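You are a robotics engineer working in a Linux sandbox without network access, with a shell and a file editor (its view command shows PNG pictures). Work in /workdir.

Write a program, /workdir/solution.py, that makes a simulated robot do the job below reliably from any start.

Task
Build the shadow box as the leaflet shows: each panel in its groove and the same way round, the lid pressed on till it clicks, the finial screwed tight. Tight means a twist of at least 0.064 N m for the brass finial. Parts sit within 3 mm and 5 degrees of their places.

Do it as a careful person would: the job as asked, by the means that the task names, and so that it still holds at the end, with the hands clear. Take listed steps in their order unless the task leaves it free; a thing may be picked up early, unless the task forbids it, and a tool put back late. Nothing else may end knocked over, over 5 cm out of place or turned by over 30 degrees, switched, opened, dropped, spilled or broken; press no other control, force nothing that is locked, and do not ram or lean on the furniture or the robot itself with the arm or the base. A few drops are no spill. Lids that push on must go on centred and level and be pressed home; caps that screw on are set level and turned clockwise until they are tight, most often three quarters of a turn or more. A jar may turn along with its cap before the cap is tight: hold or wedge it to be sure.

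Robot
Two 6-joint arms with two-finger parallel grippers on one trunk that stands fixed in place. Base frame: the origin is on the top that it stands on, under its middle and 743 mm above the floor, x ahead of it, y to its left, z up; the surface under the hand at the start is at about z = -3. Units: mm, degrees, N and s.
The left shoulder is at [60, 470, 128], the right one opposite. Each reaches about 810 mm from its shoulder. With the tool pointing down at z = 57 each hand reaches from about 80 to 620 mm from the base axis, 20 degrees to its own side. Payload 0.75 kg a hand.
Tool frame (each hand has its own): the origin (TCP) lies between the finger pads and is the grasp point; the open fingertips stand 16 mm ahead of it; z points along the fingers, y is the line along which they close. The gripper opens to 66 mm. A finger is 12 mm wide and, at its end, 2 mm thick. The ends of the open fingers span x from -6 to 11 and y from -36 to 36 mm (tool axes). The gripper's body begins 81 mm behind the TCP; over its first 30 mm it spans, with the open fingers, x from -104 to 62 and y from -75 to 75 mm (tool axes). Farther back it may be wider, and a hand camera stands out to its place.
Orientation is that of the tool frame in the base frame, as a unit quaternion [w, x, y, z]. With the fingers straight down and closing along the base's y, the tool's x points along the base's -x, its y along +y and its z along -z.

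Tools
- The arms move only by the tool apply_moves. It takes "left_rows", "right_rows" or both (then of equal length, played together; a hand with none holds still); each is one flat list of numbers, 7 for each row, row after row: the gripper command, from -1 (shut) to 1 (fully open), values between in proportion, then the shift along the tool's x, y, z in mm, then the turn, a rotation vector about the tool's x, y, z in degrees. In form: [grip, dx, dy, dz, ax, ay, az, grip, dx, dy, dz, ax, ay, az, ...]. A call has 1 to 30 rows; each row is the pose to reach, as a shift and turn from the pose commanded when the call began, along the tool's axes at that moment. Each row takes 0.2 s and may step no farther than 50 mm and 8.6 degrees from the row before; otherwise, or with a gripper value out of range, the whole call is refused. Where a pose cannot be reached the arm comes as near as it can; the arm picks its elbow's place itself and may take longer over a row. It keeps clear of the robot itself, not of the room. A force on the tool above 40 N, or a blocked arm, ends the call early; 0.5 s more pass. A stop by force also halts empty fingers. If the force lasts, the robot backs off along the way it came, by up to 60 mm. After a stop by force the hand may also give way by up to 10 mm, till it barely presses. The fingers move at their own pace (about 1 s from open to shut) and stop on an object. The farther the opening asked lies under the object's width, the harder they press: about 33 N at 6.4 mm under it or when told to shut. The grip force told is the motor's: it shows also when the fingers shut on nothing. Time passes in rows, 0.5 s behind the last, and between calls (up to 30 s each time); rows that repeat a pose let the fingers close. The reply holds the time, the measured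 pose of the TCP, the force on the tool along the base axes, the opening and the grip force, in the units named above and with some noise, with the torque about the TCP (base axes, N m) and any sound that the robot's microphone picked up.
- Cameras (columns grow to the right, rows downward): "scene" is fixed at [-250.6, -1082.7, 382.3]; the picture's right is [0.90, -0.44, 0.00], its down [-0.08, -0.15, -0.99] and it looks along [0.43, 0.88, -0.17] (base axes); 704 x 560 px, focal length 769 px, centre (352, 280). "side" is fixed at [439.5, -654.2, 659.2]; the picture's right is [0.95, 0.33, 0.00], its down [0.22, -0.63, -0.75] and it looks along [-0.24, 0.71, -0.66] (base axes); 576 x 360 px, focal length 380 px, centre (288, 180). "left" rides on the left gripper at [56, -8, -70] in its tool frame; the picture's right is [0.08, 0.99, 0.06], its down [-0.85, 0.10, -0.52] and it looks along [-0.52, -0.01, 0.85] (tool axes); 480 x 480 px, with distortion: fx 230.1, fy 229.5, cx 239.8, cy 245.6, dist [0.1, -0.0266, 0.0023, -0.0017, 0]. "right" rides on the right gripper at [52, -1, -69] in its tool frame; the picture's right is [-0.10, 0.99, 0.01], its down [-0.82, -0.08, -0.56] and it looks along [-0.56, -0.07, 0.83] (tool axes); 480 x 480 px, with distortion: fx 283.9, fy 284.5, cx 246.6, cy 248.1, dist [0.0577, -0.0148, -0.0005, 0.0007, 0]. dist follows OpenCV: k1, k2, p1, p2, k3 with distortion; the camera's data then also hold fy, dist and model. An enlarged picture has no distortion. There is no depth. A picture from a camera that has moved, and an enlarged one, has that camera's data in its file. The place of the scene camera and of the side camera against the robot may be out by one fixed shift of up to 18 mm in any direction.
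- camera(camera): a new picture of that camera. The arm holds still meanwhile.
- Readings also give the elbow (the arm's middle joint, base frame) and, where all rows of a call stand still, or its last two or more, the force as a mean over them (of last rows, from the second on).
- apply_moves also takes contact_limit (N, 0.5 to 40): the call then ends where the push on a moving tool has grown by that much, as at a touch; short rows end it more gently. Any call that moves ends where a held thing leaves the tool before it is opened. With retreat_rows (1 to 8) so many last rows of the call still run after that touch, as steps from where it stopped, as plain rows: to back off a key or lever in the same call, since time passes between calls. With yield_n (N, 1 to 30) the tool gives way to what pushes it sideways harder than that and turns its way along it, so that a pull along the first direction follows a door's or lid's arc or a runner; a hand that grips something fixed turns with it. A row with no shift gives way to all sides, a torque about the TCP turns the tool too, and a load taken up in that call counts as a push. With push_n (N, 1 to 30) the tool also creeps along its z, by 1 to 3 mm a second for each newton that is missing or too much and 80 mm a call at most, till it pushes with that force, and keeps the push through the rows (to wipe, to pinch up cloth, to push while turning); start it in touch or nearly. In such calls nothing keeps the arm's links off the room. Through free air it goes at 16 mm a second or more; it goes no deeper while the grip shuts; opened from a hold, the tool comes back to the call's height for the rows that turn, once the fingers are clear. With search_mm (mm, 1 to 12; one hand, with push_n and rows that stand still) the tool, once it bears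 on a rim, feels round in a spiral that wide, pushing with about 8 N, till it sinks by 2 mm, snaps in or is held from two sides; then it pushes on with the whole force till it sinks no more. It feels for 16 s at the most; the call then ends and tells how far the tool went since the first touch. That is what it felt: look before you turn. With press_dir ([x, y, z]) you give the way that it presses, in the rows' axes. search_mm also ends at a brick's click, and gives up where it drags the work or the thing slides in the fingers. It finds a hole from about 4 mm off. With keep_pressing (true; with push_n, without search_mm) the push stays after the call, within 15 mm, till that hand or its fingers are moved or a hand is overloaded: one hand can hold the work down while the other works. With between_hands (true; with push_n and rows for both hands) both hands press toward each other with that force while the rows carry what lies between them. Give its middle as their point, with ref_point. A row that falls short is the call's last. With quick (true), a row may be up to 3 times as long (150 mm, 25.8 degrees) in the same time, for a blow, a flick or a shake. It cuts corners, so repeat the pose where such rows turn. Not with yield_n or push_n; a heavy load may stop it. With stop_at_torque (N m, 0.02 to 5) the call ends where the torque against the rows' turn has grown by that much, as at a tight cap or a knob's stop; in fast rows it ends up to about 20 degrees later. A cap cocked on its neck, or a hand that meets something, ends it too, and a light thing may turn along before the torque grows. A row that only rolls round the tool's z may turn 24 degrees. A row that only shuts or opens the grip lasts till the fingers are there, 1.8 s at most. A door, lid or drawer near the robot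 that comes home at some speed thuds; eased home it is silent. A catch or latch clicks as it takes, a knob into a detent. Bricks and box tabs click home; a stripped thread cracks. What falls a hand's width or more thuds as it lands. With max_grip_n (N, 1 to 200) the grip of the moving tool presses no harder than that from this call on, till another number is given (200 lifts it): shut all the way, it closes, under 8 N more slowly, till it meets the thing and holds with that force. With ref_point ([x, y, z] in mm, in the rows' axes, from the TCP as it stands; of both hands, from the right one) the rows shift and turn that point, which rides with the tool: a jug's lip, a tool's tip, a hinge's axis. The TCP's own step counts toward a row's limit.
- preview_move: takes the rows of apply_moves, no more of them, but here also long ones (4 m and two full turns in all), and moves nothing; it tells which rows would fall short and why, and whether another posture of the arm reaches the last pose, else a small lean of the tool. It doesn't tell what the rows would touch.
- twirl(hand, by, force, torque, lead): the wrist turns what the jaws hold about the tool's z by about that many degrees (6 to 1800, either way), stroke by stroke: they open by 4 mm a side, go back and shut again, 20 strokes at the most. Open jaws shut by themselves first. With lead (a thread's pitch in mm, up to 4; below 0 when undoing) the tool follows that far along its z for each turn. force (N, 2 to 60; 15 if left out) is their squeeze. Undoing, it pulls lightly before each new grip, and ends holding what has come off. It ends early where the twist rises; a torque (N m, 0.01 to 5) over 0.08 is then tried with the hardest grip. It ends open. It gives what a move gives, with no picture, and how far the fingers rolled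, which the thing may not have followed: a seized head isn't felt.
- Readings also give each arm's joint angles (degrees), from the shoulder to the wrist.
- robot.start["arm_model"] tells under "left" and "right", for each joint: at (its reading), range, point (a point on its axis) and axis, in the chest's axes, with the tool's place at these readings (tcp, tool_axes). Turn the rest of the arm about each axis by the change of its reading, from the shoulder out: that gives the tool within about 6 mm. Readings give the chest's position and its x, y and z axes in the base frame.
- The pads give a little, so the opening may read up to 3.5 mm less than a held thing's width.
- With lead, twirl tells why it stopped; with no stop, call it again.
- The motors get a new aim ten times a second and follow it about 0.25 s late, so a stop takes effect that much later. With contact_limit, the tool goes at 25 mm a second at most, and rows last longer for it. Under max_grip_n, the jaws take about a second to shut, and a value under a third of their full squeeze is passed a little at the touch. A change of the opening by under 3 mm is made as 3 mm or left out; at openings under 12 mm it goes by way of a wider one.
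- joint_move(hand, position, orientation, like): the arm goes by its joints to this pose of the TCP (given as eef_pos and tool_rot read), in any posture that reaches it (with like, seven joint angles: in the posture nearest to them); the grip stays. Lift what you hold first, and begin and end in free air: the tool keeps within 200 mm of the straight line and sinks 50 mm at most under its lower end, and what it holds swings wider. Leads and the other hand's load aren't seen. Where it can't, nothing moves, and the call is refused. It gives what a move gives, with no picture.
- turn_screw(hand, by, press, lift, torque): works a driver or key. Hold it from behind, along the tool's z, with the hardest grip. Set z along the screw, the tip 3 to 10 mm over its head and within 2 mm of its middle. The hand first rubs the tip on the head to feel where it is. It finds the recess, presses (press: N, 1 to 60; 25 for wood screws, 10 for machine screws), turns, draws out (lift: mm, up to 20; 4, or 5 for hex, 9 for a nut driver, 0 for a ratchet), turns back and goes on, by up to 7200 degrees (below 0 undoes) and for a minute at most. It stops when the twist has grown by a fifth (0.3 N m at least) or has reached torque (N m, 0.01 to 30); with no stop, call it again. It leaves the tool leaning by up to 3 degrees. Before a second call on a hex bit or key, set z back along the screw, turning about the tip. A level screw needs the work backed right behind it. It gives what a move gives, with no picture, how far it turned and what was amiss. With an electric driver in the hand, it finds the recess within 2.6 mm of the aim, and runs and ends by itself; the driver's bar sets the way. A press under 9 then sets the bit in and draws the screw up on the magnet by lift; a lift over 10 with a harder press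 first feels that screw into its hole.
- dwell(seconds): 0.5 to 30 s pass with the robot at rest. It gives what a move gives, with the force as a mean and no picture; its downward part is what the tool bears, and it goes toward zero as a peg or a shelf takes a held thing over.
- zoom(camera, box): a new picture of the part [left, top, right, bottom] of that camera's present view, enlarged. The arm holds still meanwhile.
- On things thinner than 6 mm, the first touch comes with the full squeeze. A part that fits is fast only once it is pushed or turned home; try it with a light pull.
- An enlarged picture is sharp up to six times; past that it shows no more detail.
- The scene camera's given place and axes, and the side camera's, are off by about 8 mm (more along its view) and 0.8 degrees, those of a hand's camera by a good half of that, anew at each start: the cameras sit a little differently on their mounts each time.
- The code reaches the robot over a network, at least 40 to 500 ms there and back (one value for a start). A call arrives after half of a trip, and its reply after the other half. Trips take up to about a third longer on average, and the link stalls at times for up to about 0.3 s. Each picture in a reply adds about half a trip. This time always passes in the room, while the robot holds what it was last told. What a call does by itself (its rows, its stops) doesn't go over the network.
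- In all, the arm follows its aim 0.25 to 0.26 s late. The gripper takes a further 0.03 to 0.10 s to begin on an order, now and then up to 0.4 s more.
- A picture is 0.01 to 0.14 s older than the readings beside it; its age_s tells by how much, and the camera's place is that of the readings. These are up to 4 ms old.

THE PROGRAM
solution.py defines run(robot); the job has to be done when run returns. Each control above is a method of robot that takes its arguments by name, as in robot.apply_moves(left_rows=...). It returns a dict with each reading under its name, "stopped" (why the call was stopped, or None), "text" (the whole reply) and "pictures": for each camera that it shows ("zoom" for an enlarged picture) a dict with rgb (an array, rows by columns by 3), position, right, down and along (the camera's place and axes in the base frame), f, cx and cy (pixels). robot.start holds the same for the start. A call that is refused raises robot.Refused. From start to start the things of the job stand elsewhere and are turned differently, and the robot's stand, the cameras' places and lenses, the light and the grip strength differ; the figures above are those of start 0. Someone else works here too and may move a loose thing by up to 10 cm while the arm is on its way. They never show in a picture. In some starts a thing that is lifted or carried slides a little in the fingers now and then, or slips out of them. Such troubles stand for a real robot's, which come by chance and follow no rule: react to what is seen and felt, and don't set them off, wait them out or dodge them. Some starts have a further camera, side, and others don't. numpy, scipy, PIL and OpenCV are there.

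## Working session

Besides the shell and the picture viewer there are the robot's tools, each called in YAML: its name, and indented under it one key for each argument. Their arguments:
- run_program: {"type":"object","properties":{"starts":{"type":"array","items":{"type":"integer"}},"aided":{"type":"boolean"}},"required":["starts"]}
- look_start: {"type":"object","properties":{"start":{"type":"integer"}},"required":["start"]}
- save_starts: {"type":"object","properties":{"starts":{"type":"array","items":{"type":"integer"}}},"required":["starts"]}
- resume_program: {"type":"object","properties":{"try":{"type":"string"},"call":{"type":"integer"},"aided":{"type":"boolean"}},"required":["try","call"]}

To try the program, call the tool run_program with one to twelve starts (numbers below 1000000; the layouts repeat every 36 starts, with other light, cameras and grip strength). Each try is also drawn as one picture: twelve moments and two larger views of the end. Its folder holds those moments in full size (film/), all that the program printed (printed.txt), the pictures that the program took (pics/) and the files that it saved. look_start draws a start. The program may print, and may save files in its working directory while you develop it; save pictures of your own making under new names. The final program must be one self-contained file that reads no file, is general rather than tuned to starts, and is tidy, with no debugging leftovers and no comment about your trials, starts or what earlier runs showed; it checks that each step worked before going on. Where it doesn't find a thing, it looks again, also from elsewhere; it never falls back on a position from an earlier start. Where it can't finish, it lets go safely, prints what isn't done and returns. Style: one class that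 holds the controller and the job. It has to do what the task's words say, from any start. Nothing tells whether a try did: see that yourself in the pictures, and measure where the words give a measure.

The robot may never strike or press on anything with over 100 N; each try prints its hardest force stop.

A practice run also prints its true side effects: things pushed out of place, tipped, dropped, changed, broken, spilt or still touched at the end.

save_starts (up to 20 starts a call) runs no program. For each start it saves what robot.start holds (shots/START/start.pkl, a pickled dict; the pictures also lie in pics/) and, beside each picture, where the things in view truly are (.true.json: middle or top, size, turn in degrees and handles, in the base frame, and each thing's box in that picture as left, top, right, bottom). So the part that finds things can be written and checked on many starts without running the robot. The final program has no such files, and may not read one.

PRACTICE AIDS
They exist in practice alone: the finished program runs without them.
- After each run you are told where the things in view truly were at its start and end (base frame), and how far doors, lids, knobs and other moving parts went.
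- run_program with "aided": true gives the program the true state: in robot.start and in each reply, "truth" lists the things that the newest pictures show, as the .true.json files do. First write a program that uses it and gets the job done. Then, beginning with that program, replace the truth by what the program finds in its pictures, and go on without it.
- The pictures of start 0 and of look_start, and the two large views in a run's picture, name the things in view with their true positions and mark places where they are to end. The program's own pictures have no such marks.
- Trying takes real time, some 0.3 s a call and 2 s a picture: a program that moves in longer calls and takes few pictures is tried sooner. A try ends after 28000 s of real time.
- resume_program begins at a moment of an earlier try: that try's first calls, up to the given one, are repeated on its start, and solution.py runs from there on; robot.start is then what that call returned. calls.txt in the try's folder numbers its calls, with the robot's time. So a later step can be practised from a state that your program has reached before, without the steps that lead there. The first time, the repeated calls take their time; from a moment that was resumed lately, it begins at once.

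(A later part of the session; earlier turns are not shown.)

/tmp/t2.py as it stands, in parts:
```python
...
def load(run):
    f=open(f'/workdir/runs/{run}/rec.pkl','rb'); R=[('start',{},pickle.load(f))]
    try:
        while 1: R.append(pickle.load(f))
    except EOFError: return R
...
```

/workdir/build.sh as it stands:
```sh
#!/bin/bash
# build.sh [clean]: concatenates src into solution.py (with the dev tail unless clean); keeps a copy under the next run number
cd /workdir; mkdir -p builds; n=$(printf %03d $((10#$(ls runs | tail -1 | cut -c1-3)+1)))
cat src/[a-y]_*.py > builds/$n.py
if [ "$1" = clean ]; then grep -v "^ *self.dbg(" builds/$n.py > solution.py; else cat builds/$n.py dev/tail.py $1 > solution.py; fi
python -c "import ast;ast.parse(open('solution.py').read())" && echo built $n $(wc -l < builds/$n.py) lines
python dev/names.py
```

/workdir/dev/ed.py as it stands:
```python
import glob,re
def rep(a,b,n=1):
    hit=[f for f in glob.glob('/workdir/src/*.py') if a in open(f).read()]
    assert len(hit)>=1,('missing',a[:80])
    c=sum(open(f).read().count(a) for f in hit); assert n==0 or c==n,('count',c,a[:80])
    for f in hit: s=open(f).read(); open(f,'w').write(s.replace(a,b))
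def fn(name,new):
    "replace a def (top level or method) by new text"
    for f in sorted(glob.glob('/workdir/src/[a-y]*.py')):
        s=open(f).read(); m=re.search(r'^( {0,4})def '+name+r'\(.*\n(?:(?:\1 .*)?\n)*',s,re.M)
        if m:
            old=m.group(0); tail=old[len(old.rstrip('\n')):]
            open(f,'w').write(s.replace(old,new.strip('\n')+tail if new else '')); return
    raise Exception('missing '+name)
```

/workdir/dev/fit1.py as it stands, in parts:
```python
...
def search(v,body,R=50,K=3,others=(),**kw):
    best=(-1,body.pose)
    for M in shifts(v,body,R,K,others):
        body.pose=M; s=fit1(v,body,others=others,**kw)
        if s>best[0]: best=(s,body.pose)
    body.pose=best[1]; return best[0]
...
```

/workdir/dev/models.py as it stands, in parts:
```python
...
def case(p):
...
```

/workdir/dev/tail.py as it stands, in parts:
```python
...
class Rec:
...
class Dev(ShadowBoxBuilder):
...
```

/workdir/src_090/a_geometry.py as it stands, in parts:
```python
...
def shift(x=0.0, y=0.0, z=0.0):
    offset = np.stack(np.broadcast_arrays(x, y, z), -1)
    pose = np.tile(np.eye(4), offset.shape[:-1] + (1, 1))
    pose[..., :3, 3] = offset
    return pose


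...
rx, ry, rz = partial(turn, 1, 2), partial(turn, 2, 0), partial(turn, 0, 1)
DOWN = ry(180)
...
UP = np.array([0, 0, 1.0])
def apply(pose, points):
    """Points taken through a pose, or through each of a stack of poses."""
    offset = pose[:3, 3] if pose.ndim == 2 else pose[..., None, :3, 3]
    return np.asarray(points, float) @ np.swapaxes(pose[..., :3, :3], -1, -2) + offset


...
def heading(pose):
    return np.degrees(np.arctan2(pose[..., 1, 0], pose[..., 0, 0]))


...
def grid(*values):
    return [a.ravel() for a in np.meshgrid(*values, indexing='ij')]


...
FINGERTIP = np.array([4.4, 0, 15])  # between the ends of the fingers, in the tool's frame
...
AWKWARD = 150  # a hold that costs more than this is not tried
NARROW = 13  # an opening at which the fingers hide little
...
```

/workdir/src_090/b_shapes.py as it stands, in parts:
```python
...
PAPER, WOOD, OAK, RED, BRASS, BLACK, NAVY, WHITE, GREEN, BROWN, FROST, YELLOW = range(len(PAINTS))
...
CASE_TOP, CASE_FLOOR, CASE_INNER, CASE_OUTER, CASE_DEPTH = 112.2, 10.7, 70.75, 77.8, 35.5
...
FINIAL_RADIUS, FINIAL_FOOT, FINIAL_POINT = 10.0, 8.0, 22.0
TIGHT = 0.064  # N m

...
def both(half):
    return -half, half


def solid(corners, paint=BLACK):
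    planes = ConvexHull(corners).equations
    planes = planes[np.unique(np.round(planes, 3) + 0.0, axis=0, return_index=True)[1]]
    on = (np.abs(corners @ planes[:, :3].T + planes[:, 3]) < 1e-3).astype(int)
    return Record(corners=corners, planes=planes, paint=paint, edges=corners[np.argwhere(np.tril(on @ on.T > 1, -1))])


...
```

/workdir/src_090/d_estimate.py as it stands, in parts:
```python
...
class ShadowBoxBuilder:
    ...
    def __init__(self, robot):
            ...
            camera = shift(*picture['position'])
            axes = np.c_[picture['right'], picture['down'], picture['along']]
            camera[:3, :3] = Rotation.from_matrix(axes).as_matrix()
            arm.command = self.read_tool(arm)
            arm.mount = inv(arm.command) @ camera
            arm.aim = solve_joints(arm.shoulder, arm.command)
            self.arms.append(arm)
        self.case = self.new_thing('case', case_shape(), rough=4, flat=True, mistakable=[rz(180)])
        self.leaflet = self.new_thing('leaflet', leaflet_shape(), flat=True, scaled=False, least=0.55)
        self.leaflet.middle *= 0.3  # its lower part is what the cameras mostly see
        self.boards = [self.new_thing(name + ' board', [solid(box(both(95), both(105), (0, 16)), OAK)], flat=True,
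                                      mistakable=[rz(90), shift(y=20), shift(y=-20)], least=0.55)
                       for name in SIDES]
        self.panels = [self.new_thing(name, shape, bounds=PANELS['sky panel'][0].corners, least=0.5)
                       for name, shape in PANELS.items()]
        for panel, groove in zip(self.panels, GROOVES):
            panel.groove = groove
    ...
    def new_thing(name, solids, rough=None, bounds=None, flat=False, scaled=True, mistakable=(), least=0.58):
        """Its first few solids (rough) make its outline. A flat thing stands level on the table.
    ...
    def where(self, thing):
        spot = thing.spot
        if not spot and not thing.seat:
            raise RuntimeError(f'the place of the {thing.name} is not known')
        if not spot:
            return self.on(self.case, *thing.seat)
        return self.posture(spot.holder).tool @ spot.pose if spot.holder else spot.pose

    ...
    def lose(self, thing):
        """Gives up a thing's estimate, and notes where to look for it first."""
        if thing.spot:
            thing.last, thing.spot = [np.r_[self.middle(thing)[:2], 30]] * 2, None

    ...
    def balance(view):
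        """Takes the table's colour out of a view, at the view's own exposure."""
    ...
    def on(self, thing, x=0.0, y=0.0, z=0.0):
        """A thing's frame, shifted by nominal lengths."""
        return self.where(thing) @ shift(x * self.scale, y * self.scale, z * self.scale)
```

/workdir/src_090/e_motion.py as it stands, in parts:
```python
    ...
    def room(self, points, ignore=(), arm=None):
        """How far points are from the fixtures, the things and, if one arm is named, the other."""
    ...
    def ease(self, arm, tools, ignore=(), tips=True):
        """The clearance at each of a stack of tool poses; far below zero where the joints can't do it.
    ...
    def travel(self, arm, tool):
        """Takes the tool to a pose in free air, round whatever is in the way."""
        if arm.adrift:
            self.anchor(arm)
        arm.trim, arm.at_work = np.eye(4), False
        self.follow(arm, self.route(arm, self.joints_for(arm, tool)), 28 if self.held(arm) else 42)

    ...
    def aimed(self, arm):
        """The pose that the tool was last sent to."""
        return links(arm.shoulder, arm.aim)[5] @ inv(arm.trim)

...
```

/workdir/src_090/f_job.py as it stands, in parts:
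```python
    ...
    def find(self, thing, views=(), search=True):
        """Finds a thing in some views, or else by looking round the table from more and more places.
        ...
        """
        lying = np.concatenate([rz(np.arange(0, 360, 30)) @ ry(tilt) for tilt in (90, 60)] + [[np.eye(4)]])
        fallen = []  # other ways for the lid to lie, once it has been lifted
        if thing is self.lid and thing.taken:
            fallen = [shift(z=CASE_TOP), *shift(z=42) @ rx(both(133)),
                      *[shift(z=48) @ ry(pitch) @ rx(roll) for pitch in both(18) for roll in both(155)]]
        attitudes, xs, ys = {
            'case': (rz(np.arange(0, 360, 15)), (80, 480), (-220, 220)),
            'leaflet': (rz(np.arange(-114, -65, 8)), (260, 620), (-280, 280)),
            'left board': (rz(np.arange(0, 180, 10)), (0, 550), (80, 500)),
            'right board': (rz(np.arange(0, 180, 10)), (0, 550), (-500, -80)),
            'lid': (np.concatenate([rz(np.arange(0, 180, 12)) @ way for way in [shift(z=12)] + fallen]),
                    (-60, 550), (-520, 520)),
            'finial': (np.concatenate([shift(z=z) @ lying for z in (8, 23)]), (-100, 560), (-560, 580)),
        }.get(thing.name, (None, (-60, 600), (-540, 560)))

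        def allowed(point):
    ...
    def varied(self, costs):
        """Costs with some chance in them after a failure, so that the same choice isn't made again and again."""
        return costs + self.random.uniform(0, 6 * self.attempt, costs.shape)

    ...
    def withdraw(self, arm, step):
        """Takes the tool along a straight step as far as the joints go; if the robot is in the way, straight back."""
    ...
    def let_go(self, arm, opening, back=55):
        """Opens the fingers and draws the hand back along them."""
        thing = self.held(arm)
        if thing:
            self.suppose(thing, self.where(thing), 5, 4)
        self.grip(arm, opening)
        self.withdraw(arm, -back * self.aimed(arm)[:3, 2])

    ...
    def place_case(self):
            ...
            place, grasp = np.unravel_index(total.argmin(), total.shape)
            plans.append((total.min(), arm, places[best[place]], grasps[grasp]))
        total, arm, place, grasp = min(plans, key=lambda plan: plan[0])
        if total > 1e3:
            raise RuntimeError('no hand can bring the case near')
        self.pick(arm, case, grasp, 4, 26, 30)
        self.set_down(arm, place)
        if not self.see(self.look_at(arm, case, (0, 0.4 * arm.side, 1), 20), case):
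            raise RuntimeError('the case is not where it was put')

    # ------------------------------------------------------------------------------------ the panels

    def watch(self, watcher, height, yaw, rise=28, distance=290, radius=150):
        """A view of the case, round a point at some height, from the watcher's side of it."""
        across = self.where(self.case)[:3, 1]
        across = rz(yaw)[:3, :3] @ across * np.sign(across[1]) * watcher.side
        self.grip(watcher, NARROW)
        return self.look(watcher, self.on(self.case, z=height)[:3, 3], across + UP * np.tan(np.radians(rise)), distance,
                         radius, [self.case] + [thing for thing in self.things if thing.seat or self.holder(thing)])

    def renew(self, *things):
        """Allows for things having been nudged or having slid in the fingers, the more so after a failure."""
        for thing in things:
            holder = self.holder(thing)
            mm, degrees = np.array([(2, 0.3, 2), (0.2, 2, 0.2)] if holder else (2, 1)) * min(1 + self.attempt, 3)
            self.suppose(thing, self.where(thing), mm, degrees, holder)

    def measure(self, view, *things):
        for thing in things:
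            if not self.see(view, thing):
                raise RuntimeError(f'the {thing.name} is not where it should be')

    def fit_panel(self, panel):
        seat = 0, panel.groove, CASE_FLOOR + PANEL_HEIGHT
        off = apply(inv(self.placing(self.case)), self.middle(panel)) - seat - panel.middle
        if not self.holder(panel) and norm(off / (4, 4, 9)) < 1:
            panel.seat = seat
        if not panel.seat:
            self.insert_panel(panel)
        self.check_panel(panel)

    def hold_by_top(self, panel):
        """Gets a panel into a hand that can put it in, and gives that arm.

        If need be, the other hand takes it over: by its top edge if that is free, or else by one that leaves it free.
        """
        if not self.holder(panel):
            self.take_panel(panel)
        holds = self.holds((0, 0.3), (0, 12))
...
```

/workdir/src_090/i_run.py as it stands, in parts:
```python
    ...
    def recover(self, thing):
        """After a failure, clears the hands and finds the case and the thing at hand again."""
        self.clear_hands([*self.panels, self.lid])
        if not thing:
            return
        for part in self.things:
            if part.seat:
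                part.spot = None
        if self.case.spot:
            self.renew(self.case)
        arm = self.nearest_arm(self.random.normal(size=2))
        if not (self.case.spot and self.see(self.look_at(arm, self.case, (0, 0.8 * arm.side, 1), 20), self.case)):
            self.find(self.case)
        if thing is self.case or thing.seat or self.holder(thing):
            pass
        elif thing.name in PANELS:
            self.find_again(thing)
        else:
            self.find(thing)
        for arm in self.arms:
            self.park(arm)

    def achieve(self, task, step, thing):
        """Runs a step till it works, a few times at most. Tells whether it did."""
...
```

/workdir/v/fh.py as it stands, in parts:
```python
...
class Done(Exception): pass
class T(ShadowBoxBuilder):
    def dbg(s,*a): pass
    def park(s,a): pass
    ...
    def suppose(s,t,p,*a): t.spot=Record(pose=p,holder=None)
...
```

run_program:
  starts: [300,301,302,303,304,305,306,307,308,309,310,311]

```text
start 300: the program ran to its end; ended at 1806 s after 766 calls; force stops 0; side effects: none; picture: runs/091_start300/film.png
truly, at the start (base frame, mm): grooved case middle [350.0, 53.0, 48.0], turned 44.0 degrees; sky panel middle [392.0, -276.0, 45.0], turned 75.0 degrees; hills panel middle [318.0, -256.0, 45.0], turned 75.0 degrees; village panel middle [308.0, 309.0, 45.0], turned 94.0 degrees; forest panel middle [355.0, -266.0, 45.0], turned 75.0 degrees; stag panel middle [403.0, 315.0, 45.0], turned 94.0 degrees; clear pane middle [356.0, 312.0, 45.0], turned 94.0 degrees; gabled lid middle [222.0, -295.0, 31.0], turned 89.0 degrees; brass finial middle [183.0, 291.0, 3.0], turned 106.0 degrees; shadow box leaflet middle [565.0, -92.0, 126.0], turned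 -92.0 degrees; panel board middle [313.0, -255.0, 1.0], turned -105.0 degrees; slotted board middle [332.0, 311.0, 1.0], turned -86.0 degrees
truly, at the end (base frame, mm): grooved case middle [206.0, 3.0, 48.0], turned -179.0 degrees; sky panel middle [207.0, -23.0, 54.0], turned -179.0 degrees; hills panel middle [207.0, -13.0, 54.0], turned -179.0 degrees; village panel middle [206.0, -2.0, 54.0], turned -179.0 degrees; forest panel middle [206.0, 8.0, 54.0], turned -179.0 degrees; stag panel middle [205.0, 19.0, 54.0], turned -179.0 degrees; clear pane middle [206.0, 29.0, 54.0], turned -179.0 degrees; gabled lid middle [206.0, 3.0, 121.0], turned 1.0 degrees; brass finial middle [206.0, 3.0, 153.0], turned -38.0 degrees; panel board middle [307.0, -257.0, 1.0], turned -105.0 degrees; slotted board middle [326.0, 312.0, 1.0], turned -85.0 degrees; shadow box leaflet middle [565.0, -92.0, 126.0], turned -92.0 degrees
fit the sky panel: the sky panel did not enter its groove
The shadow box is built.

start 301: the program ran to its end; ended at 2222 s after 1014 calls; force stops 0; side effects: none; picture: runs/091_start301/film.png
truly, at the start (base frame, mm): grooved case middle [281.0, 15.0, 47.0], turned 147.0 degrees; sky panel middle [346.0, -215.0, 44.0], turned 88.0 degrees; hills panel middle [360.0, 279.0, 44.0], turned -94.0 degrees; village panel middle [269.0, -213.0, 44.0], turned -91.0 degrees; forest panel middle [308.0, -214.0, 44.0], turned 88.0 degrees; stag panel middle [263.0, 285.0, 44.0], turned 86.0 degrees; clear pane middle [311.0, 282.0, 44.0], turned 86.0 degrees; gabled lid middle [151.0, -216.0, 31.0], turned -93.0 degrees; brass finial middle [147.0, 323.0, 1.0], turned -72.0 degrees; shadow box leaflet middle [514.0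, -78.0, 125.0], turned -92.0 degrees; slotted board middle [287.0, 284.0, 0.0], turned -94.0 degrees; panel board middle [264.0, -213.0, 0.0], turned -92.0 degrees
truly, at the end (base frame, mm): grooved case middle [192.0, 6.0, 47.0], turned -179.0 degrees; sky panel middle [192.0, -21.0, 54.0], turned -179.0 degrees; hills panel middle [193.0, -10.0, 54.0], turned -179.0 degrees; village panel middle [193.0, 1.0, 54.0], turned -179.0 degrees; forest panel middle [192.0, 12.0, 54.0], turned -179.0 degrees; stag panel middle [192.0, 22.0, 54.0], turned -179.0 degrees; clear pane middle [192.0, 33.0, 54.0], turned -179.0 degrees; gabled lid middle [192.0, 6.0, 122.0], turned -179.0 degrees; brass finial middle [192.0, 6.0, 155.0], turned -79.0 degrees; slotted board middle [283.0, 286.0, 0.0], turned -94.0 degrees; panel board middle [263.0, -206.0, 0.0], turned -92.0 degrees; shadow box leaflet middle [514.0, -78.0, 125.0], turned -92.0 degrees
fit the sky panel: stopped in row 13 (right hand): the held thing left the tool; the commanded pose is now the measured one
fit the sky panel: stopped in row 19 (right hand): the held thing left the tool; the commanded pose is now the measured one
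fit the forest panel: stopped in row 11 (right hand): the held thing left the tool; the commanded pose is now the measured one
The shadow box is built.

start 302: the program ran to its end; ended at 1417 s after 672 calls; force stops 0; side effects: none; picture: runs/091_start302/film.png
truly, at the start (base frame, mm): grooved case middle [301.0, 60.0, 56.0], turned 19.0 degrees; sky panel middle [352.0, -236.0, 53.0], turned 85.0 degrees; hills panel middle [270.0, -229.0, 53.0], turned 86.0 degrees; village panel middle [422.0, 272.0, 53.0], turned 90.0 degrees; forest panel middle [311.0, -233.0, 53.0], turned 86.0 degrees; stag panel middle [319.0, 272.0, 53.0], turned 90.0 degrees; clear pane middle [370.0, 272.0, 53.0], turned 90.0 degrees; gabled lid middle [191.0, -286.0, 41.0], turned 93.0 degrees; brass finial middle [188.0, 292.0, 7.0], turned -31.0 degrees; panel board middle [265.0, -229.0, 5.0], turned -94.0 degrees; slotted board middle [344.0, 272.0, 5.0], turned -90.0 degrees; shadow box leaflet middle [560.0, 48.0, 130.0], turned -93.0 degrees
truly, at the end (base frame, mm): grooved case middle [199.0, -1.0, 56.0], turned -179.0 degrees; sky panel middle [200.0, -30.0, 62.0], turned -179.0 degrees; hills panel middle [200.0, -18.0, 62.0], turned -179.0 degrees; village panel middle [200.0, -7.0, 62.0], turned -179.0 degrees; forest panel middle [199.0, 5.0, 62.0], turned -179.0 degrees; stag panel middle [199.0, 16.0, 62.0], turned -179.0 degrees; clear pane middle [198.0, 27.0, 62.0], turned 1.0 degrees; gabled lid middle [199.0, -1.0, 135.0], turned 1.0 degrees; brass finial middle [199.0, -1.0, 170.0], turned -69.0 degrees; panel board middle [263.0, -230.0, 5.0], turned -94.0 degrees; slotted board middle [342.0, 272.0, 5.0], turned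 -90.0 degrees
The shadow box is built.

start 303: the program ran to its end; ended at 2498 s after 1203 calls; force stops 0; side effects: none; picture: runs/091_start303/film.png
truly, at the start (base frame, mm): grooved case middle [295.0, 66.0, 52.0], turned -35.0 degrees; sky panel middle [420.0, -193.0, 49.0], turned 81.0 degrees; hills panel middle [382.0, -187.0, 49.0], turned -99.0 degrees; village panel middle [242.0, 327.0, 49.0], turned -76.0 degrees; forest panel middle [345.0, -181.0, 49.0], turned -99.0 degrees; stag panel middle [333.0, 350.0, 49.0], turned -76.0 degrees; clear pane middle [287.0, 338.0, 49.0], turned 104.0 degrees; gabled lid middle [236.0, -231.0, 34.0], turned -112.0 degrees; brass finial middle [174.0, 347.0, 22.0], turned 25.0 degrees; panel board middle [340.0, -180.0, 5.0], turned -99.0 degrees; shadow box leaflet middle [561.0, 60.0, 130.0], turned -86.0 degrees; slotted board middle [265.0, 333.0, 5.0], turned -76.0 degrees
truly, at the end (base frame, mm): grooved case middle [377.0, 54.0, 37.0], turned -87.0 degrees; sky panel middle [420.0, -193.0, 49.0], turned 81.0 degrees; hills panel middle [382.0, -187.0, 49.0], turned -99.0 degrees; village panel middle [242.0, 327.0, 49.0], turned -76.0 degrees; forest panel middle [345.0, -181.0, 49.0], turned -99.0 degrees; stag panel middle [333.0, 350.0, 49.0], turned -76.0 degrees; clear pane middle [287.0, 338.0, 49.0], turned 104.0 degrees; gabled lid middle [236.0, -231.0, 34.0], turned -112.0 degrees; brass finial middle [174.0, 347.0, 22.0], turned 25.0 degrees; slotted board middle [265.0, 333.0, 5.0], turned -76.0 degrees; panel board middle [340.0, -180.0, 5.0], turned -99.0 degrees
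bring the case within reach: stopped in row 11 (left hand): the held thing left the tool; the commanded pose is now the measured one
bring the case within reach: the case is not to be found
bring the case within reach: the case is not to be found
bring the case within reach: the case is not to be found
bring the case within reach: the case is not to be found
bring the case within reach: the case is not to be found
bring the case within reach: the case is not to be found
bring the case within reach: the case is not to be found
bring the case within reach: the case is not to be found
bring the case within reach: the case is not to be found
Not done: bring the case within reach, fit the sky panel, fit the hills panel, fit the village panel, fit the forest panel, fit the stag panel, fit the clear pane, press the lid on, check the lid, set the finial on, screw the finial tight

start 304: the program ran to its end; ended at 2126 s after 882 calls; force stops 0; side effects: none; picture: runs/091_start304/film.png
truly, at the start (base frame, mm): grooved case middle [207.0, -3.0, 56.0], turned -100.0 degrees; sky panel middle [270.0, 322.0, 52.0], turned 99.0 degrees; hills panel middle [318.0, 330.0, 52.0], turned -81.0 degrees; village panel middle [278.0, -212.0, 52.0], turned -86.0 degrees; forest panel middle [356.0, -207.0, 52.0], turned 93.0 degrees; stag panel middle [317.0, -209.0, 52.0], turned 94.0 degrees; clear pane middle [222.0, 314.0, 52.0], turned 99.0 degrees; gabled lid middle [175.0, -261.0, 41.0], turned 180.0 degrees; brass finial middle [142.0, 364.0, 25.0], turned 16.0 degrees; two-hook tree half middle [357.0, -735.0, 108.0], turned -85.0 degrees; four-hook tree half middle [438.0, -749.0, 103.0], turned -85.0 degrees; slotted board middle [246.0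, 318.0, 8.0], turned -81.0 degrees; tree board middle [397.0, -737.0, 8.0], turned -85.0 degrees; panel board middle [273.0, -212.0, 8.0], turned -87.0 degrees; shadow box leaflet middle [492.0, 85.0, 132.0], turned -84.0 degrees
truly, at the end (base frame, mm): grooved case middle [195.0, 15.0, 56.0], turned 0.0 degrees; sky panel middle [195.0, 41.0, 62.0], turned 0.0 degrees; hills panel middle [195.0, 30.0, 62.0], turned 0.0 degrees; village panel middle [195.0, 20.0, 62.0], turned 0.0 degrees; forest panel middle [194.0, 10.0, 62.0], turned 0.0 degrees; stag panel middle [195.0, -2.0, 62.0], turned 0.0 degrees; clear pane middle [195.0, -12.0, 62.0], turned -180.0 degrees; gabled lid middle [195.0, 15.0, 130.0], turned -180.0 degrees; brass finial middle [195.0, 15.0, 163.0], turned -157.0 degrees; slotted board middle [245.0, 320.0, 8.0], turned -80.0 degrees; panel board middle [272.0, -213.0, 8.0], turned -87.0 degrees; shadow box leaflet middle [492.0, 85.0, 132.0], turned -84.0 degrees
fit the sky panel: stopped in row 5 (left hand): the held thing left the tool; the commanded pose is now the measured one
The shadow box is built.

start 305: the program ran to its end; ended at 1616 s after 740 calls; force stops 0; side effects: none; picture: runs/091_start305/film.png
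truly, at the start (base frame, mm): grooved case middle [315.0, 24.0, 56.0], turned -106.0 degrees; sky panel middle [338.0, -230.0, 53.0], turned 80.0 degrees; hills panel middle [254.0, -216.0, 53.0], turned 80.0 degrees; village panel middle [358.0, 300.0, 53.0], turned 84.0 degrees; forest panel middle [296.0, -223.0, 53.0], turned 80.0 degrees; stag panel middle [411.0, 295.0, 53.0], turned -95.0 degrees; clear pane middle [305.0, 306.0, 53.0], turned -96.0 degrees; gabled lid middle [158.0, -249.0, 40.0], turned 97.0 degrees; brass finial middle [242.0, 369.0, 23.0], turned 16.0 degrees; panel board middle [249.0, -215.0, 4.0], turned -100.0 degrees; shadow box leaflet middle [565.0, 21.0, 128.0], turned -96.0 degrees; slotted board middle [332.0, 303.0, 4.0], turned -96.0 degrees
truly, at the end (base frame, mm): grooved case middle [190.0, 3.0, 56.0], turned 179.0 degrees; sky panel middle [189.0, -26.0, 63.0], turned 179.0 degrees; hills panel middle [190.0, -15.0, 63.0], turned 179.0 degrees; village panel middle [190.0, -3.0, 63.0], turned 179.0 degrees; forest panel middle [190.0, 9.0, 63.0], turned 179.0 degrees; stag panel middle [191.0, 21.0, 63.0], turned 179.0 degrees; clear pane middle [190.0, 32.0, 63.0], turned -1.0 degrees; gabled lid middle [190.0, 3.0, 138.0], turned -1.0 degrees; brass finial middle [190.0, 3.0, 174.0], turned -61.0 degrees; panel board middle [248.0, -215.0, 4.0], turned -100.0 degrees; slotted board middle [331.0, 303.0, 4.0], turned -96.0 degrees
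The shadow box is built.

start 306: the program ran to its end; ended at 1515 s after 715 calls; force stops 0; side effects: none; picture: runs/091_start306/film.png
truly, at the start (base frame, mm): grooved case middle [258.0, 19.0, 57.0], turned -124.0 degrees; sky panel middle [216.0, 286.0, 54.0], turned -78.0 degrees; hills panel middle [266.0, 296.0, 54.0], turned 102.0 degrees; village panel middle [316.0, 307.0, 54.0], turned 102.0 degrees; forest panel middle [317.0, -253.0, 54.0], turned 82.0 degrees; stag panel middle [277.0, -248.0, 54.0], turned 82.0 degrees; clear pane middle [355.0, -259.0, 54.0], turned -98.0 degrees; gabled lid middle [173.0, -220.0, 42.0], turned 39.0 degrees; brass finial middle [94.0, 340.0, 9.0], turned 67.0 degrees; panel board middle [272.0, -247.0, 7.0], turned -98.0 degrees; shadow box leaflet middle [530.0, -3.0, 132.0], turned -78.0 degrees; slotted board middle [241.0, 291.0, 7.0], turned -78.0 degrees
truly, at the end (base frame, mm): grooved case middle [196.0, 1.0, 57.0], turned 1.0 degrees; sky panel middle [196.0, 29.0, 64.0], turned 1.0 degrees; hills panel middle [195.0, 18.0, 64.0], turned 1.0 degrees; village panel middle [195.0, 7.0, 64.0], turned 1.0 degrees; forest panel middle [196.0, -4.0, 64.0], turned 1.0 degrees; stag panel middle [195.0, -15.0, 64.0], turned 1.0 degrees; clear pane middle [197.0, -26.0, 64.0], turned -179.0 degrees; gabled lid middle [196.0, 1.0, 136.0], turned 0.0 degrees; brass finial middle [196.0, 1.0, 170.0], turned 75.0 degrees; slotted board middle [239.0, 292.0, 7.0], turned -78.0 degrees; panel board middle [268.0, -249.0, 7.0], turned -98.0 degrees
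The shadow box is built.

start 307: the program ran to its end; ended at 1637 s after 786 calls; force stops 0; side effects: none; picture: runs/091_start307/film.png
truly, at the start (base frame, mm): grooved case middle [250.0, 44.0, 51.0], turned 67.0 degrees; sky panel middle [389.0, 285.0, 48.0], turned 77.0 degrees; hills panel middle [351.0, 294.0, 48.0], turned -103.0 degrees; village panel middle [196.0, -251.0, 48.0], turned 83.0 degrees; forest panel middle [312.0, 302.0, 48.0], turned -103.0 degrees; stag panel middle [245.0, -257.0, 48.0], turned 83.0 degrees; clear pane middle [294.0, -263.0, 48.0], turned 83.0 degrees; gabled lid middle [85.0, -278.0, 29.0], turned -87.0 degrees; brass finial middle [174.0, 317.0, 5.0], turned -76.0 degrees; shadow box leaflet middle [480.0, -43.0, 128.0], turned -101.0 degrees; slotted board middle [220.0, -254.0, 3.0], turned -97.0 degrees; panel board middle [307.0, 303.0, 3.0], turned -103.0 degrees
truly, at the end (base frame, mm): grooved case middle [199.0, 2.0, 51.0], turned -1.0 degrees; sky panel middle [200.0, 29.0, 58.0], turned -1.0 degrees; hills panel middle [199.0, 17.0, 58.0], turned -1.0 degrees; village panel middle [198.0, 7.0, 58.0], turned -1.0 degrees; forest panel middle [198.0, -4.0, 58.0], turned -1.0 degrees; stag panel middle [198.0, -15.0, 58.0], turned -1.0 degrees; clear pane middle [199.0, -25.0, 58.0], turned -1.0 degrees; gabled lid middle [199.0, 2.0, 127.0], turned 179.0 degrees; brass finial middle [199.0, 2.0, 160.0], turned 55.0 degrees; slotted board middle [219.0, -254.0, 3.0], turned -97.0 degrees; panel board middle [305.0, 304.0, 3.0], turned -103.0 degrees; shadow box leaflet middle [480.0, -43.0, 128.0], turned -101.0 degrees
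set the finial on: the finial is no longer where it was
The shadow box is built.

start 308: the program ran to its end; ended at 1649 s after 743 calls; force stops 0; side effects: none; picture: runs/091_start308/film.png
truly, at the start (base frame, mm): grooved case middle [253.0, -29.0, 58.0], turned -3.0 degrees; sky panel middle [385.0, -229.0, 54.0], turned 96.0 degrees; hills panel middle [303.0, -237.0, 54.0], turned 96.0 degrees; village panel middle [182.0, 243.0, 54.0], turned -67.0 degrees; forest panel middle [344.0, -233.0, 54.0], turned 96.0 degrees; stag panel middle [277.0, 284.0, 54.0], turned -67.0 degrees; clear pane middle [230.0, 264.0, 54.0], turned 113.0 degrees; gabled lid middle [251.0, -316.0, 42.0], turned 93.0 degrees; brass finial middle [68.0, 230.0, 9.0], turned -83.0 degrees; shadow box leaflet middle [496.0, 141.0, 131.0], turned -93.0 degrees; panel board middle [298.0, -238.0, 7.0], turned -84.0 degrees; slotted board middle [206.0, 253.0, 7.0], turned -67.0 degrees
truly, at the end (base frame, mm): grooved case middle [194.0, 1.0, 58.0], turned 179.0 degrees; sky panel middle [194.0, -28.0, 64.0], turned 179.0 degrees; hills panel middle [194.0, -17.0, 64.0], turned 179.0 degrees; village panel middle [193.0, -5.0, 64.0], turned 179.0 degrees; forest panel middle [194.0, 7.0, 64.0], turned 179.0 degrees; stag panel middle [194.0, 17.0, 64.0], turned 179.0 degrees; clear pane middle [194.0, 29.0, 64.0], turned -1.0 degrees; gabled lid middle [194.0, 1.0, 137.0], turned -1.0 degrees; brass finial middle [194.0, 1.0, 171.0], turned -21.0 degrees; slotted board middle [204.0, 255.0, 7.0], turned -66.0 degrees; panel board middle [297.0, -238.0, 7.0], turned -84.0 degrees; shadow box leaflet middle [496.0, 141.0, 131.0], turned -93.0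 degrees
fit the hills panel: the hills panel did not enter its groove
The shadow box is built.

start 309: the program ran to its end; ended at 2101 s after 934 calls; force stops 0; side effects: none; picture: runs/091_start309/film.png
truly, at the start (base frame, mm): grooved case middle [350.0, 88.0, 49.0], turned 149.0 degrees; sky panel middle [432.0, -169.0, 46.0], turned 87.0 degrees; hills panel middle [395.0, -167.0, 46.0], turned -93.0 degrees; village panel middle [242.0, 355.0, 46.0], turned -94.0 degrees; forest panel middle [358.0, -165.0, 46.0], turned -93.0 degrees; stag panel middle [334.0, 348.0, 46.0], turned -94.0 degrees; clear pane middle [288.0, 352.0, 46.0], turned 86.0 degrees; gabled lid middle [233.0, -134.0, 31.0], turned 115.0 degrees; brass finial middle [242.0, 479.0, 5.0], turned 70.0 degrees; panel board middle [354.0, -165.0, 3.0], turned -93.0 degrees; slotted board middle [265.0, 354.0, 3.0], turned -94.0 degrees; shadow box leaflet middle [564.0, 167.0, 128.0], turned -86.0 degrees
truly, at the end (base frame, mm): grooved case middle [179.0, 20.0, 49.0], turned -163.0 degrees; sky panel middle [186.0, -4.0, 55.0], turned -163.0 degrees; hills panel middle [184.0, 6.0, 55.0], turned -163.0 degrees; village panel middle [180.0, 15.0, 55.0], turned -163.0 degrees; forest panel middle [178.0, 25.0, 55.0], turned -163.0 degrees; stag panel middle [174.0, 35.0, 55.0], turned -163.0 degrees; clear pane middle [172.0, 45.0, 55.0], turned -163.0 degrees; gabled lid middle [179.0, 20.0, 120.0], turned -162.0 degrees; brass finial middle [179.0, 20.0, 151.0], turned -178.0 degrees; slotted board middle [262.0, 355.0, 3.0], turned -94.0 degrees; panel board middle [352.0, -167.0, 3.0], turned -93.0 degrees; shadow box leaflet middle [564.0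, 167.0, 128.0], turned -86.0 degrees
bring the case within reach: the case is not between the fingers
fit the sky panel: the case is not where it should be
fit the sky panel: the sky panel did not enter its groove
fit the sky panel: the sky panel did not enter its groove
The shadow box is built.

start 310: the program ran to its end; ended at 1371 s after 638 calls; force stops 0; side effects: none; picture: runs/091_start310/film.png
truly, at the start (base frame, mm): grooved case middle [165.0, -11.0, 59.0], turned 95.0 degrees; sky panel middle [240.0, -266.0, 56.0], turned -107.0 degrees; hills panel middle [281.0, -279.0, 56.0], turned 73.0 degrees; village panel middle [407.0, 201.0, 56.0], turned 78.0 degrees; forest panel middle [200.0, -254.0, 56.0], turned -107.0 degrees; stag panel middle [303.0, 224.0, 56.0], turned 78.0 degrees; clear pane middle [355.0, 213.0, 56.0], turned 78.0 degrees; gabled lid middle [107.0, -231.0, 44.0], turned -88.0 degrees; brass finial middle [182.0, 300.0, 9.0], turned 27.0 degrees; shadow box leaflet middle [493.0, -100.0, 131.0], turned -105.0 degrees; slotted board middle [329.0, 218.0, 7.0], turned -102.0 degrees; panel board middle [195.0, -252.0, 7.0], turned -107.0 degrees
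truly, at the end (base frame, mm): grooved case middle [194.0, 0.0, 59.0], turned 179.0 degrees; sky panel middle [193.0, -29.0, 66.0], turned 179.0 degrees; hills panel middle [193.0, -17.0, 66.0], turned 179.0 degrees; village panel middle [194.0, -5.0, 66.0], turned 179.0 degrees; forest panel middle [194.0, 6.0, 66.0], turned 179.0 degrees; stag panel middle [195.0, 18.0, 66.0], turned 179.0 degrees; clear pane middle [195.0, 30.0, 66.0], turned -1.0 degrees; gabled lid middle [194.0, 0.0, 141.0], turned 179.0 degrees; brass finial middle [194.0, 0.0, 176.0], turned 23.0 degrees; panel board middle [194.0, -253.0, 7.0], turned -108.0 degrees; slotted board middle [328.0, 218.0, 7.0], turned -102.0 degrees; shadow box leaflet middle [493.0, -100.0, 131.0], turned -105.0 degrees
The shadow box is built.

start 311: the program ran to its end; ended at 1621 s after 776 calls; force stops 0; side effects: none; picture: runs/091_start311/film.png
truly, at the start (base frame, mm): grooved case middle [366.0, 54.0, 48.0], turned 82.0 degrees; sky panel middle [445.0, 268.0, 45.0], turned 82.0 degrees; hills panel middle [437.0, -199.0, 45.0], turned 93.0 degrees; village panel middle [370.0, 278.0, 45.0], turned 82.0 degrees; forest panel middle [390.0, -202.0, 45.0], turned 93.0 degrees; stag panel middle [407.0, 273.0, 45.0], turned 82.0 degrees; clear pane middle [342.0, -204.0, 45.0], turned -88.0 degrees; gabled lid middle [268.0, -280.0, 30.0], turned 71.0 degrees; brass finial middle [245.0, 315.0, 3.0], turned -179.0 degrees; slotted board middle [366.0, -203.0, 1.0], turned -87.0 degrees; panel board middle [365.0, 279.0, 1.0], turned -98.0 degrees; shadow box leaflet middle [603.0, 54.0, 126.0], turned -94.0 degrees
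truly, at the end (base frame, mm): grooved case middle [197.0, 3.0, 48.0], turned 3.0 degrees; sky panel middle [195.0, 29.0, 54.0], turned 3.0 degrees; hills panel middle [195.0, 18.0, 54.0], turned 3.0 degrees; village panel middle [197.0, 8.0, 54.0], turned 3.0 degrees; forest panel middle [197.0, -3.0, 54.0], turned 3.0 degrees; stag panel middle [197.0, -13.0, 54.0], turned 3.0 degrees; clear pane middle [199.0, -23.0, 54.0], turned -177.0 degrees; gabled lid middle [197.0, 3.0, 121.0], turned -177.0 degrees; brass finial middle [197.0, 3.0, 153.0], turned -157.0 degrees; panel board middle [361.0, 280.0, 1.0], turned -98.0 degrees; slotted board middle [363.0, -205.0, 1.0], turned -87.0 degrees
press the lid on: the lid is no longer where it was
The shadow box is built.
```

View /workdir/runs/091_start303/film.png

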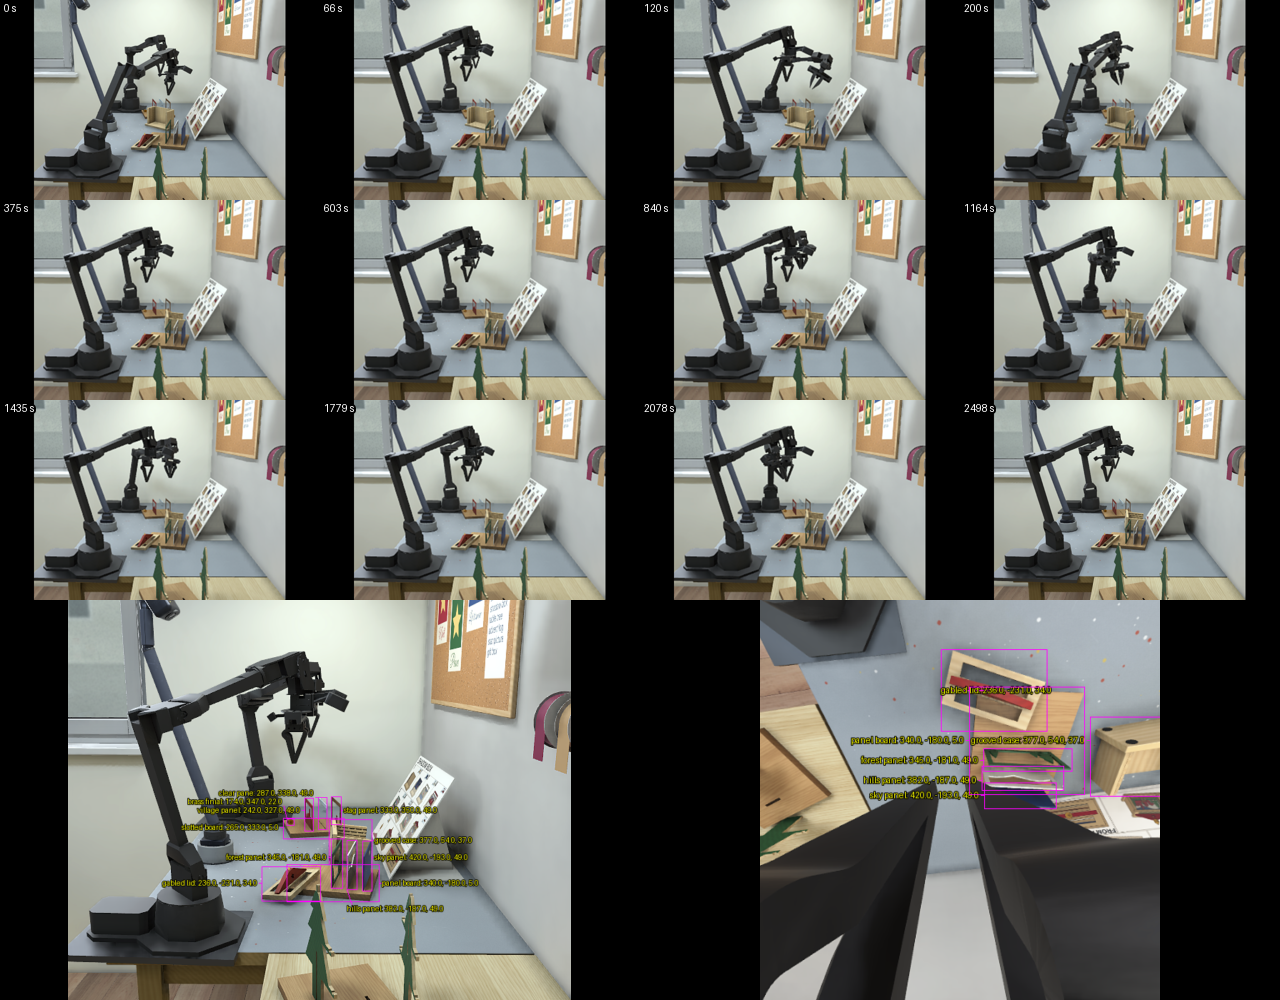

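```bash
cd /workdir; cp solution.py builds/clean_091.py; cmp solution.py runs/091_start311/solution.py && echo same; grep -c "bring the case within reach: stopped.*held thing" runs/*/printed.txt | grep -v ":0"
```

```text
same
runs/049_start224/printed.txt:1
runs/059_start241/printed.txt:1
runs/059_start246/printed.txt:2
runs/061_start255/printed.txt:1
runs/090_start293/printed.txt:2
runs/091_start303/printed.txt:1
```

```bash
cd /workdir && ./py - <<'E'
import re
s=open('src/d_estimate.py').read()
for n in 'forget new_thing known lose suppose locate'.split():
    print(re.search(r'^( {0,4})def '+n+r'\(.*\n(?:(?:\1 .*)?\n)*',s,re.M).group(0).rstrip())
E
grep -n "self.things" src/*.py | cut -c1-150 | grep -v "self.look\|self.room"
```

```text
    def forget(self):
        """Begins all estimates anew."""
        self.unknowns, self.covariance = self.USUAL.copy(), np.diag(self.SPREAD ** 2)
        self.spots, self.sightings, self.survey = [], [], []
        self.unexplored = [solid(box((-100, 700), both(450), (0, 115)))]
        self.walls = [solid(box((410, 700), both(450), (0, 270))), wall(shift(520) @ rz(-90))]
        for thing in self.things:
            thing.spot = None
    def new_thing(name, solids, rough=None, bounds=None, flat=False, scaled=True, mistakable=(), least=0.58):
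        """Its first few solids (rough) make its outline. A flat thing stands level on the table.

        It can be mistaken for itself in some other poses, and counts as seen when a least share of its edges shows.
        Its spot is the estimate of its pose. It may wait in a board's slot; once it is built in, it has a seat in the
        case's frame.
        """
        corners = np.vstack([part.corners for part in solids]) if bounds is None else bounds
        low, high = corners.min(0), corners.max(0)
        hull = solid(corners[ConvexHull(corners).vertices], solids[0].paint)
        return Record(name=name, solids=solids, rough=solids[:rough], hull=hull, middle=(low + high) / 2,
                      skin=wire([hull], 25), radius=norm(high - low) / 2,
                      flat=flat, scaled=scaled, mistakable=mistakable, least=least, spot=None, seat=None,
                      slot=None, taken=None, last=[])
    def known(self, but=()):
        """The things whose places are known."""
        return [t for t in self.things
                if (t.spot or t.seat and self.case.spot) and not any(t is other for other in but)]
    def lose(self, thing):
        """Gives up a thing's estimate, and notes where to look for it first."""
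        if thing.spot:
            thing.last, thing.spot = [np.r_[self.middle(thing)[:2], 30]] * 2, None
    def suppose(self, thing, pose, mm, degrees, holder=None):
        """Begins a new estimate of a thing's pose. In a hand, its spreads lie along the tool's axes."""
        spread = np.r_[np.ones(3) * mm, np.radians(np.ones(3) * degrees)]
        level = thing.flat and not holder
        if level:
            pose = shift(*pose[:2, 3], self.table) @ rz(heading(pose))
            spread[2:5] = 0.1, 0.001, 0.001
        if holder:
            pose = inv(self.posture(holder).tool) @ pose
        thing.spot = Record(pose=pose, supposed=pose, spread=spread, holder=holder, level=level,
                            scaled=thing.scaled, index=None)
    def locate(self, thing, views, candidates, credible):
        """Seeks a thing in some views, beginning from candidates (a pose and a view). Tells whether it was found."""
        scored = []
        for pose, view in candidates:
            self.suppose(thing, pose, 4 + 0.07 * thing.radius, (5, 5, 6 + 150 / thing.radius))
            fit = self.fit(view, thing, tries=4)
            self.suppose(thing, fit.pose, 3, 2)
            if fit.share > 0.45 and all(norm(twist(fit.pose, old) * np.repeat([1, 50], 3)) > 3 for _, old in scored):
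                for change in np.eye(4), *thing.mistakable:
                    fits = [self.fit(v, thing, change, 3) for v in views]
                    scored.append((credible(fit.pose, fits) * sum(f.support for f in fits), fit.pose @ change))
        support, pose = max(scored + [(0, None)], key=lambda entry: entry[0])
        if support > 40 + 0.4 * thing.radius:
            self.suppose(thing, pose, 3, 3)
            best, *others = sorted(views, key=lambda v: -self.fit(v, thing, tries=2).support)
            if self.see(best, thing):
                thing.spot.spread[:2] *= 10
                self.adjust()
                for view in others:
                    self.see(view, thing)
                return True
        thing.spot = None
        return False
src/d_estimate.py:46:        self.things = [self.case, self.leaflet, *self.boards, *self.panels, self.lid, self.finial]
src/d_estimate.py:55:        for thing in self.things:
src/d_estimate.py:121:        return [t for t in self.things
src/e_motion.py:19:        return next((thing for thing in self.things if self.holder(thing) is arm), None)
src/e_motion.py:287:                         self.things, **options)
src/f_job.py:270:                         radius, [self.case] + [thing for thing in self.things if thing.seat or self.holder(thing)])
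src/i_run.py:25:        for part in self.things:
```

```bash
cd /workdir && cat > v/e.py <<'E'
from ed import *
rep("TIGHT = 0.064","TOPPLED = shift(y=-45) @ rx(-95.85) @ shift(0, -45.9, -CASE_FLOOR)  # the case as it lies on its back\nTIGHT = 0.064")
rep("""        self.leaflet = self.new_thing(""","""        on_its_back = [solid(apply(TOPPLED, part.corners), WOOD) for part in self.case.solids]
        self.toppled = self.new_thing('toppled case', on_its_back, rough=4, flat=True, mistakable=[rz(180)])
        self.leaflet = self.new_thing(""")
rep("self.things = [self.case, self.leaflet,","self.things = [self.case, self.toppled, self.leaflet,")
rep("""            'leaflet': (rz(""","""            'toppled case': (rz(np.arange(0, 360, 15)), (40, 540), (-280, 280)),
            'leaflet': (rz(""")
rep("""            raise RuntimeError('the case is not where it was put')
""","""            raise RuntimeError('the case is not where it was put')

    def find_case_again(self):
        \"\"\"Finds the case. If it has fallen on its back while empty, it is stood up.\"\"\"
        try:
            self.find(self.case)
        except RuntimeError:
            if self.panels[0].seat:
                raise
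            self.toppled.last = self.case.last
            self.find(self.toppled)
            self.tip_up_case()
            self.lose(self.toppled)
            self.find(self.case)
        self.lose(self.toppled)

    def tip_up_case(self):
        \"\"\"Takes the toppled case by a corner of a side wall and tips it about its foot, well past its balance.\"\"\"
        toppled = self.toppled
        side, y, z, slant, flip = grid(both(71.7), (-29, -20), (104, 85), np.arange(20, 100, 8), both(90))
        grasps = TOPPLED @ shift(side, y, z) @ rx(slant) @ rz(flip) @ DOWN
        grasps[:, :3, 3] *= self.scale
        foot, angles = self.on(toppled, y=-55), np.linspace(0, 95, 20)
        motions = foot @ rx(angles) @ inv(foot)

        def plan(arm):
            self.park(arm)
            self.grip(arm, 30)
            tools = motions[:, None] @ self.where(toppled) @ grasps
            fine = (self.ease(arm, tools, [toppled]) > 8) & (self.ease(arm, tools[0] @ shift(z=-80), [toppled]) > 8)
            steps = np.cumprod(fine, 0).sum(0)
            cost = self.varied(np.abs(slant - 48) / 4 - z / 5 + y / 5) - 5 * steps + 1e3 * (steps < 13)
            self.dbg('tip', arm.name, cost.min(), *[a[cost.argmin()] for a in (steps, slant, y, z)])
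            return cost.min(), arm, grasps[cost.argmin()], steps[cost.argmin()]

        cost, arm, grasp, steps = min(map(plan, self.arms), key=lambda p: p[0])
        if cost > AWKWARD:
            raise RuntimeError('no hand can stand the case up')
        self.reach_for(arm, toppled, grasp, 30)
        if self.grip(arm, 0) < 4:
            raise RuntimeError('the case is not between the fingers')
        self.slide(arm, *motions[1:steps] @ self.aimed(arm), pace=8)
        self.let_go(arm, 30, 40)
""")
rep("""self.case)):
            self.find(self.case)""","""self.case)):
            self.find_case_again()""")
E
./py v/e.py; cat > v/tc.py <<'E'
import sys; sys.argv=['','src']
exec(open('v/fh.py').read().split('def job')[0])
class U(T):
    def reach_for(s,*a): pass
    def grip(s,a,o): a.opening=o; return 10
    def slide(s,arm,*t,**k): raise Done(len(t)*5)
out=[]
for i,d in enumerate(sorted(glob.glob('runs/090_*'))):
    n=re.search(r'\[(\d+) t\d+\] > place_case',open(d+'/log.txt').read())[1]
    D,_,st=pickle.load(open(f'{d}/state{n}.pkl','rb')); B=U(Record(start=st)); B.__dict__.update(D); B.things.append(B.toppled)
    r=np.random.default_rng(i); c=B.where(B.case); B.case.spot=None; k=0
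    for _ in range(60):
        u=r.random(); P=shift(*(c[:2,3]*u+(1-u)*np.array([200,0])),B.table)@rz(heading(c)+r.uniform(-70,70))@shift(y=100)
        if B.room(apply(P,B.toppled.skin*B.scale),[B.toppled]).min()<0: continue
        B.suppose(B.toppled,P)
        try: B.tip_up_case()
        except Done as e: out.append(e.args[0])
        except RuntimeError: out.append(0); print(P[:2,3],round(heading(P)),end='; ')
        k+=1
        if k==4: break
print(np.unique(out,return_counts=True),[len(a.edges)-len(b.edges) for a,b in zip(B.toppled.solids,B.case.solids)])
E
./py v/tc.py
```

```text
[342. -26.] -121; [309. -60.] -159; [319. -55.] -154; [213. 103.] -16; [217. 103.] -21; [138.  78.] 39; [324. -48.] -132; [315.  -3.] -94; [224.  70.] -1; [182.  90.] 13; [421. -72.] -122; [204. -60.] -154; [178. -97.] 170; (array([ 0, 60, 65, 70, 75, 80, 85, 95]), array([13,  7,  2,  6,  6,  2,  4,  5])) [0, 0, 0, 0, 0, 0, 0, 0, 0, 0, 0, 0, 0, 0, 0, 0, 0, 0]
```

```bash
cd /workdir && cp src/f_job.py dev/f_job_griptip.py && cat > v/e.py <<'E'
from ed import *
fn('tip_up_case','''
    def tip_up_case(self):
        """Leads the upper edge of the toppled case's floor over with the fingertips, till the case settles upright."""
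        toppled = self.toppled
        foot = self.on(toppled, y=-55)
        edge = self.on(toppled, *apply(TOPPLED, (0, -37, CASE_FLOOR + 7)))[:3, 3]
        arc = apply(foot @ rx(np.arange(-6, 63, 4)) @ inv(foot), [edge])[:, 0]
        slant, roll = grid((0, -12, -24), np.arange(0, 360, 30))
        tools = shift(*arc.T)[:, None] @ rz(heading(foot)) @ rx(slant) @ rz(roll) @ DOWN @ shift(*-FINGERTIP)

        def plan(arm):
            self.park(arm)
            self.grip(arm, NARROW)
            gaps = self.ease(arm, np.concatenate([tools, tools[[0, -1]] @ shift(z=-80)]), [toppled]).min(0)
            cost = self.varied(np.abs(slant + 12) + np.abs(roll % 180 - 90) / 3) + 1e3 * (gaps < 8)
            self.dbg('tip', arm.name, cost.min(), *[a[cost.argmin()] for a in (slant, roll)])
            return cost.min(), arm, inv(self.where(toppled)) @ tools[:, cost.argmin()]

        cost, arm, path = min(map(plan, self.arms), key=lambda p: p[0])
        if cost > AWKWARD:
            raise RuntimeError('no hand can stand the case up')
        self.reach_for(arm, toppled, path[0], NARROW)
        self.slide(arm, *self.where(toppled) @ path[1:], pace=4)
        self.withdraw(arm, 80 * UP)
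''')
E
./py v/e.py; ./py v/tc.py; cat > dev/x.py <<'E'

def run(robot):
    B=Dev(Rec(robot)); B.log=open('log.txt','w'); B.truth={}
    B.achieve('c',B.calibrate,None); B.achieve('p',B.find_parts,None)
    for a in B.arms: B.park(a)
    c=B.case; a=B.arms[0]; foot=B.on(c,y=45.9); arc=apply(foot@rx(-np.arange(-4,58,4))@inv(foot),[B.on(c,0,24,103)[:3,3]])[:,0]
    T=shift(*arc.T)[:,None]@rz(heading(foot))@rz([90,-90])@DOWN@shift(*-FINGERTIP); T=T[:,B.ease(a,T,[c]).min(0).argmax()]
    B.grip(a,NARROW); B.travel(a,shift(z=60)@T[0]); B.slide(a,*T,pace=6); B.withdraw(a,80*UP)
    B.attempt=1
    try: B.recover(c)
    except RuntimeError as e: print('E',e); return
    print(B.achieve('place',B.place_case,c))
E
./build.sh dev/x.py
```

```text
(array([85]), array([45])) [0, 0, 0, 0, 0, 0, 0, 0, 0, 0, 0, 0, 0, 0, 0, 0, 0, 0]
built 092 2272 lines
```

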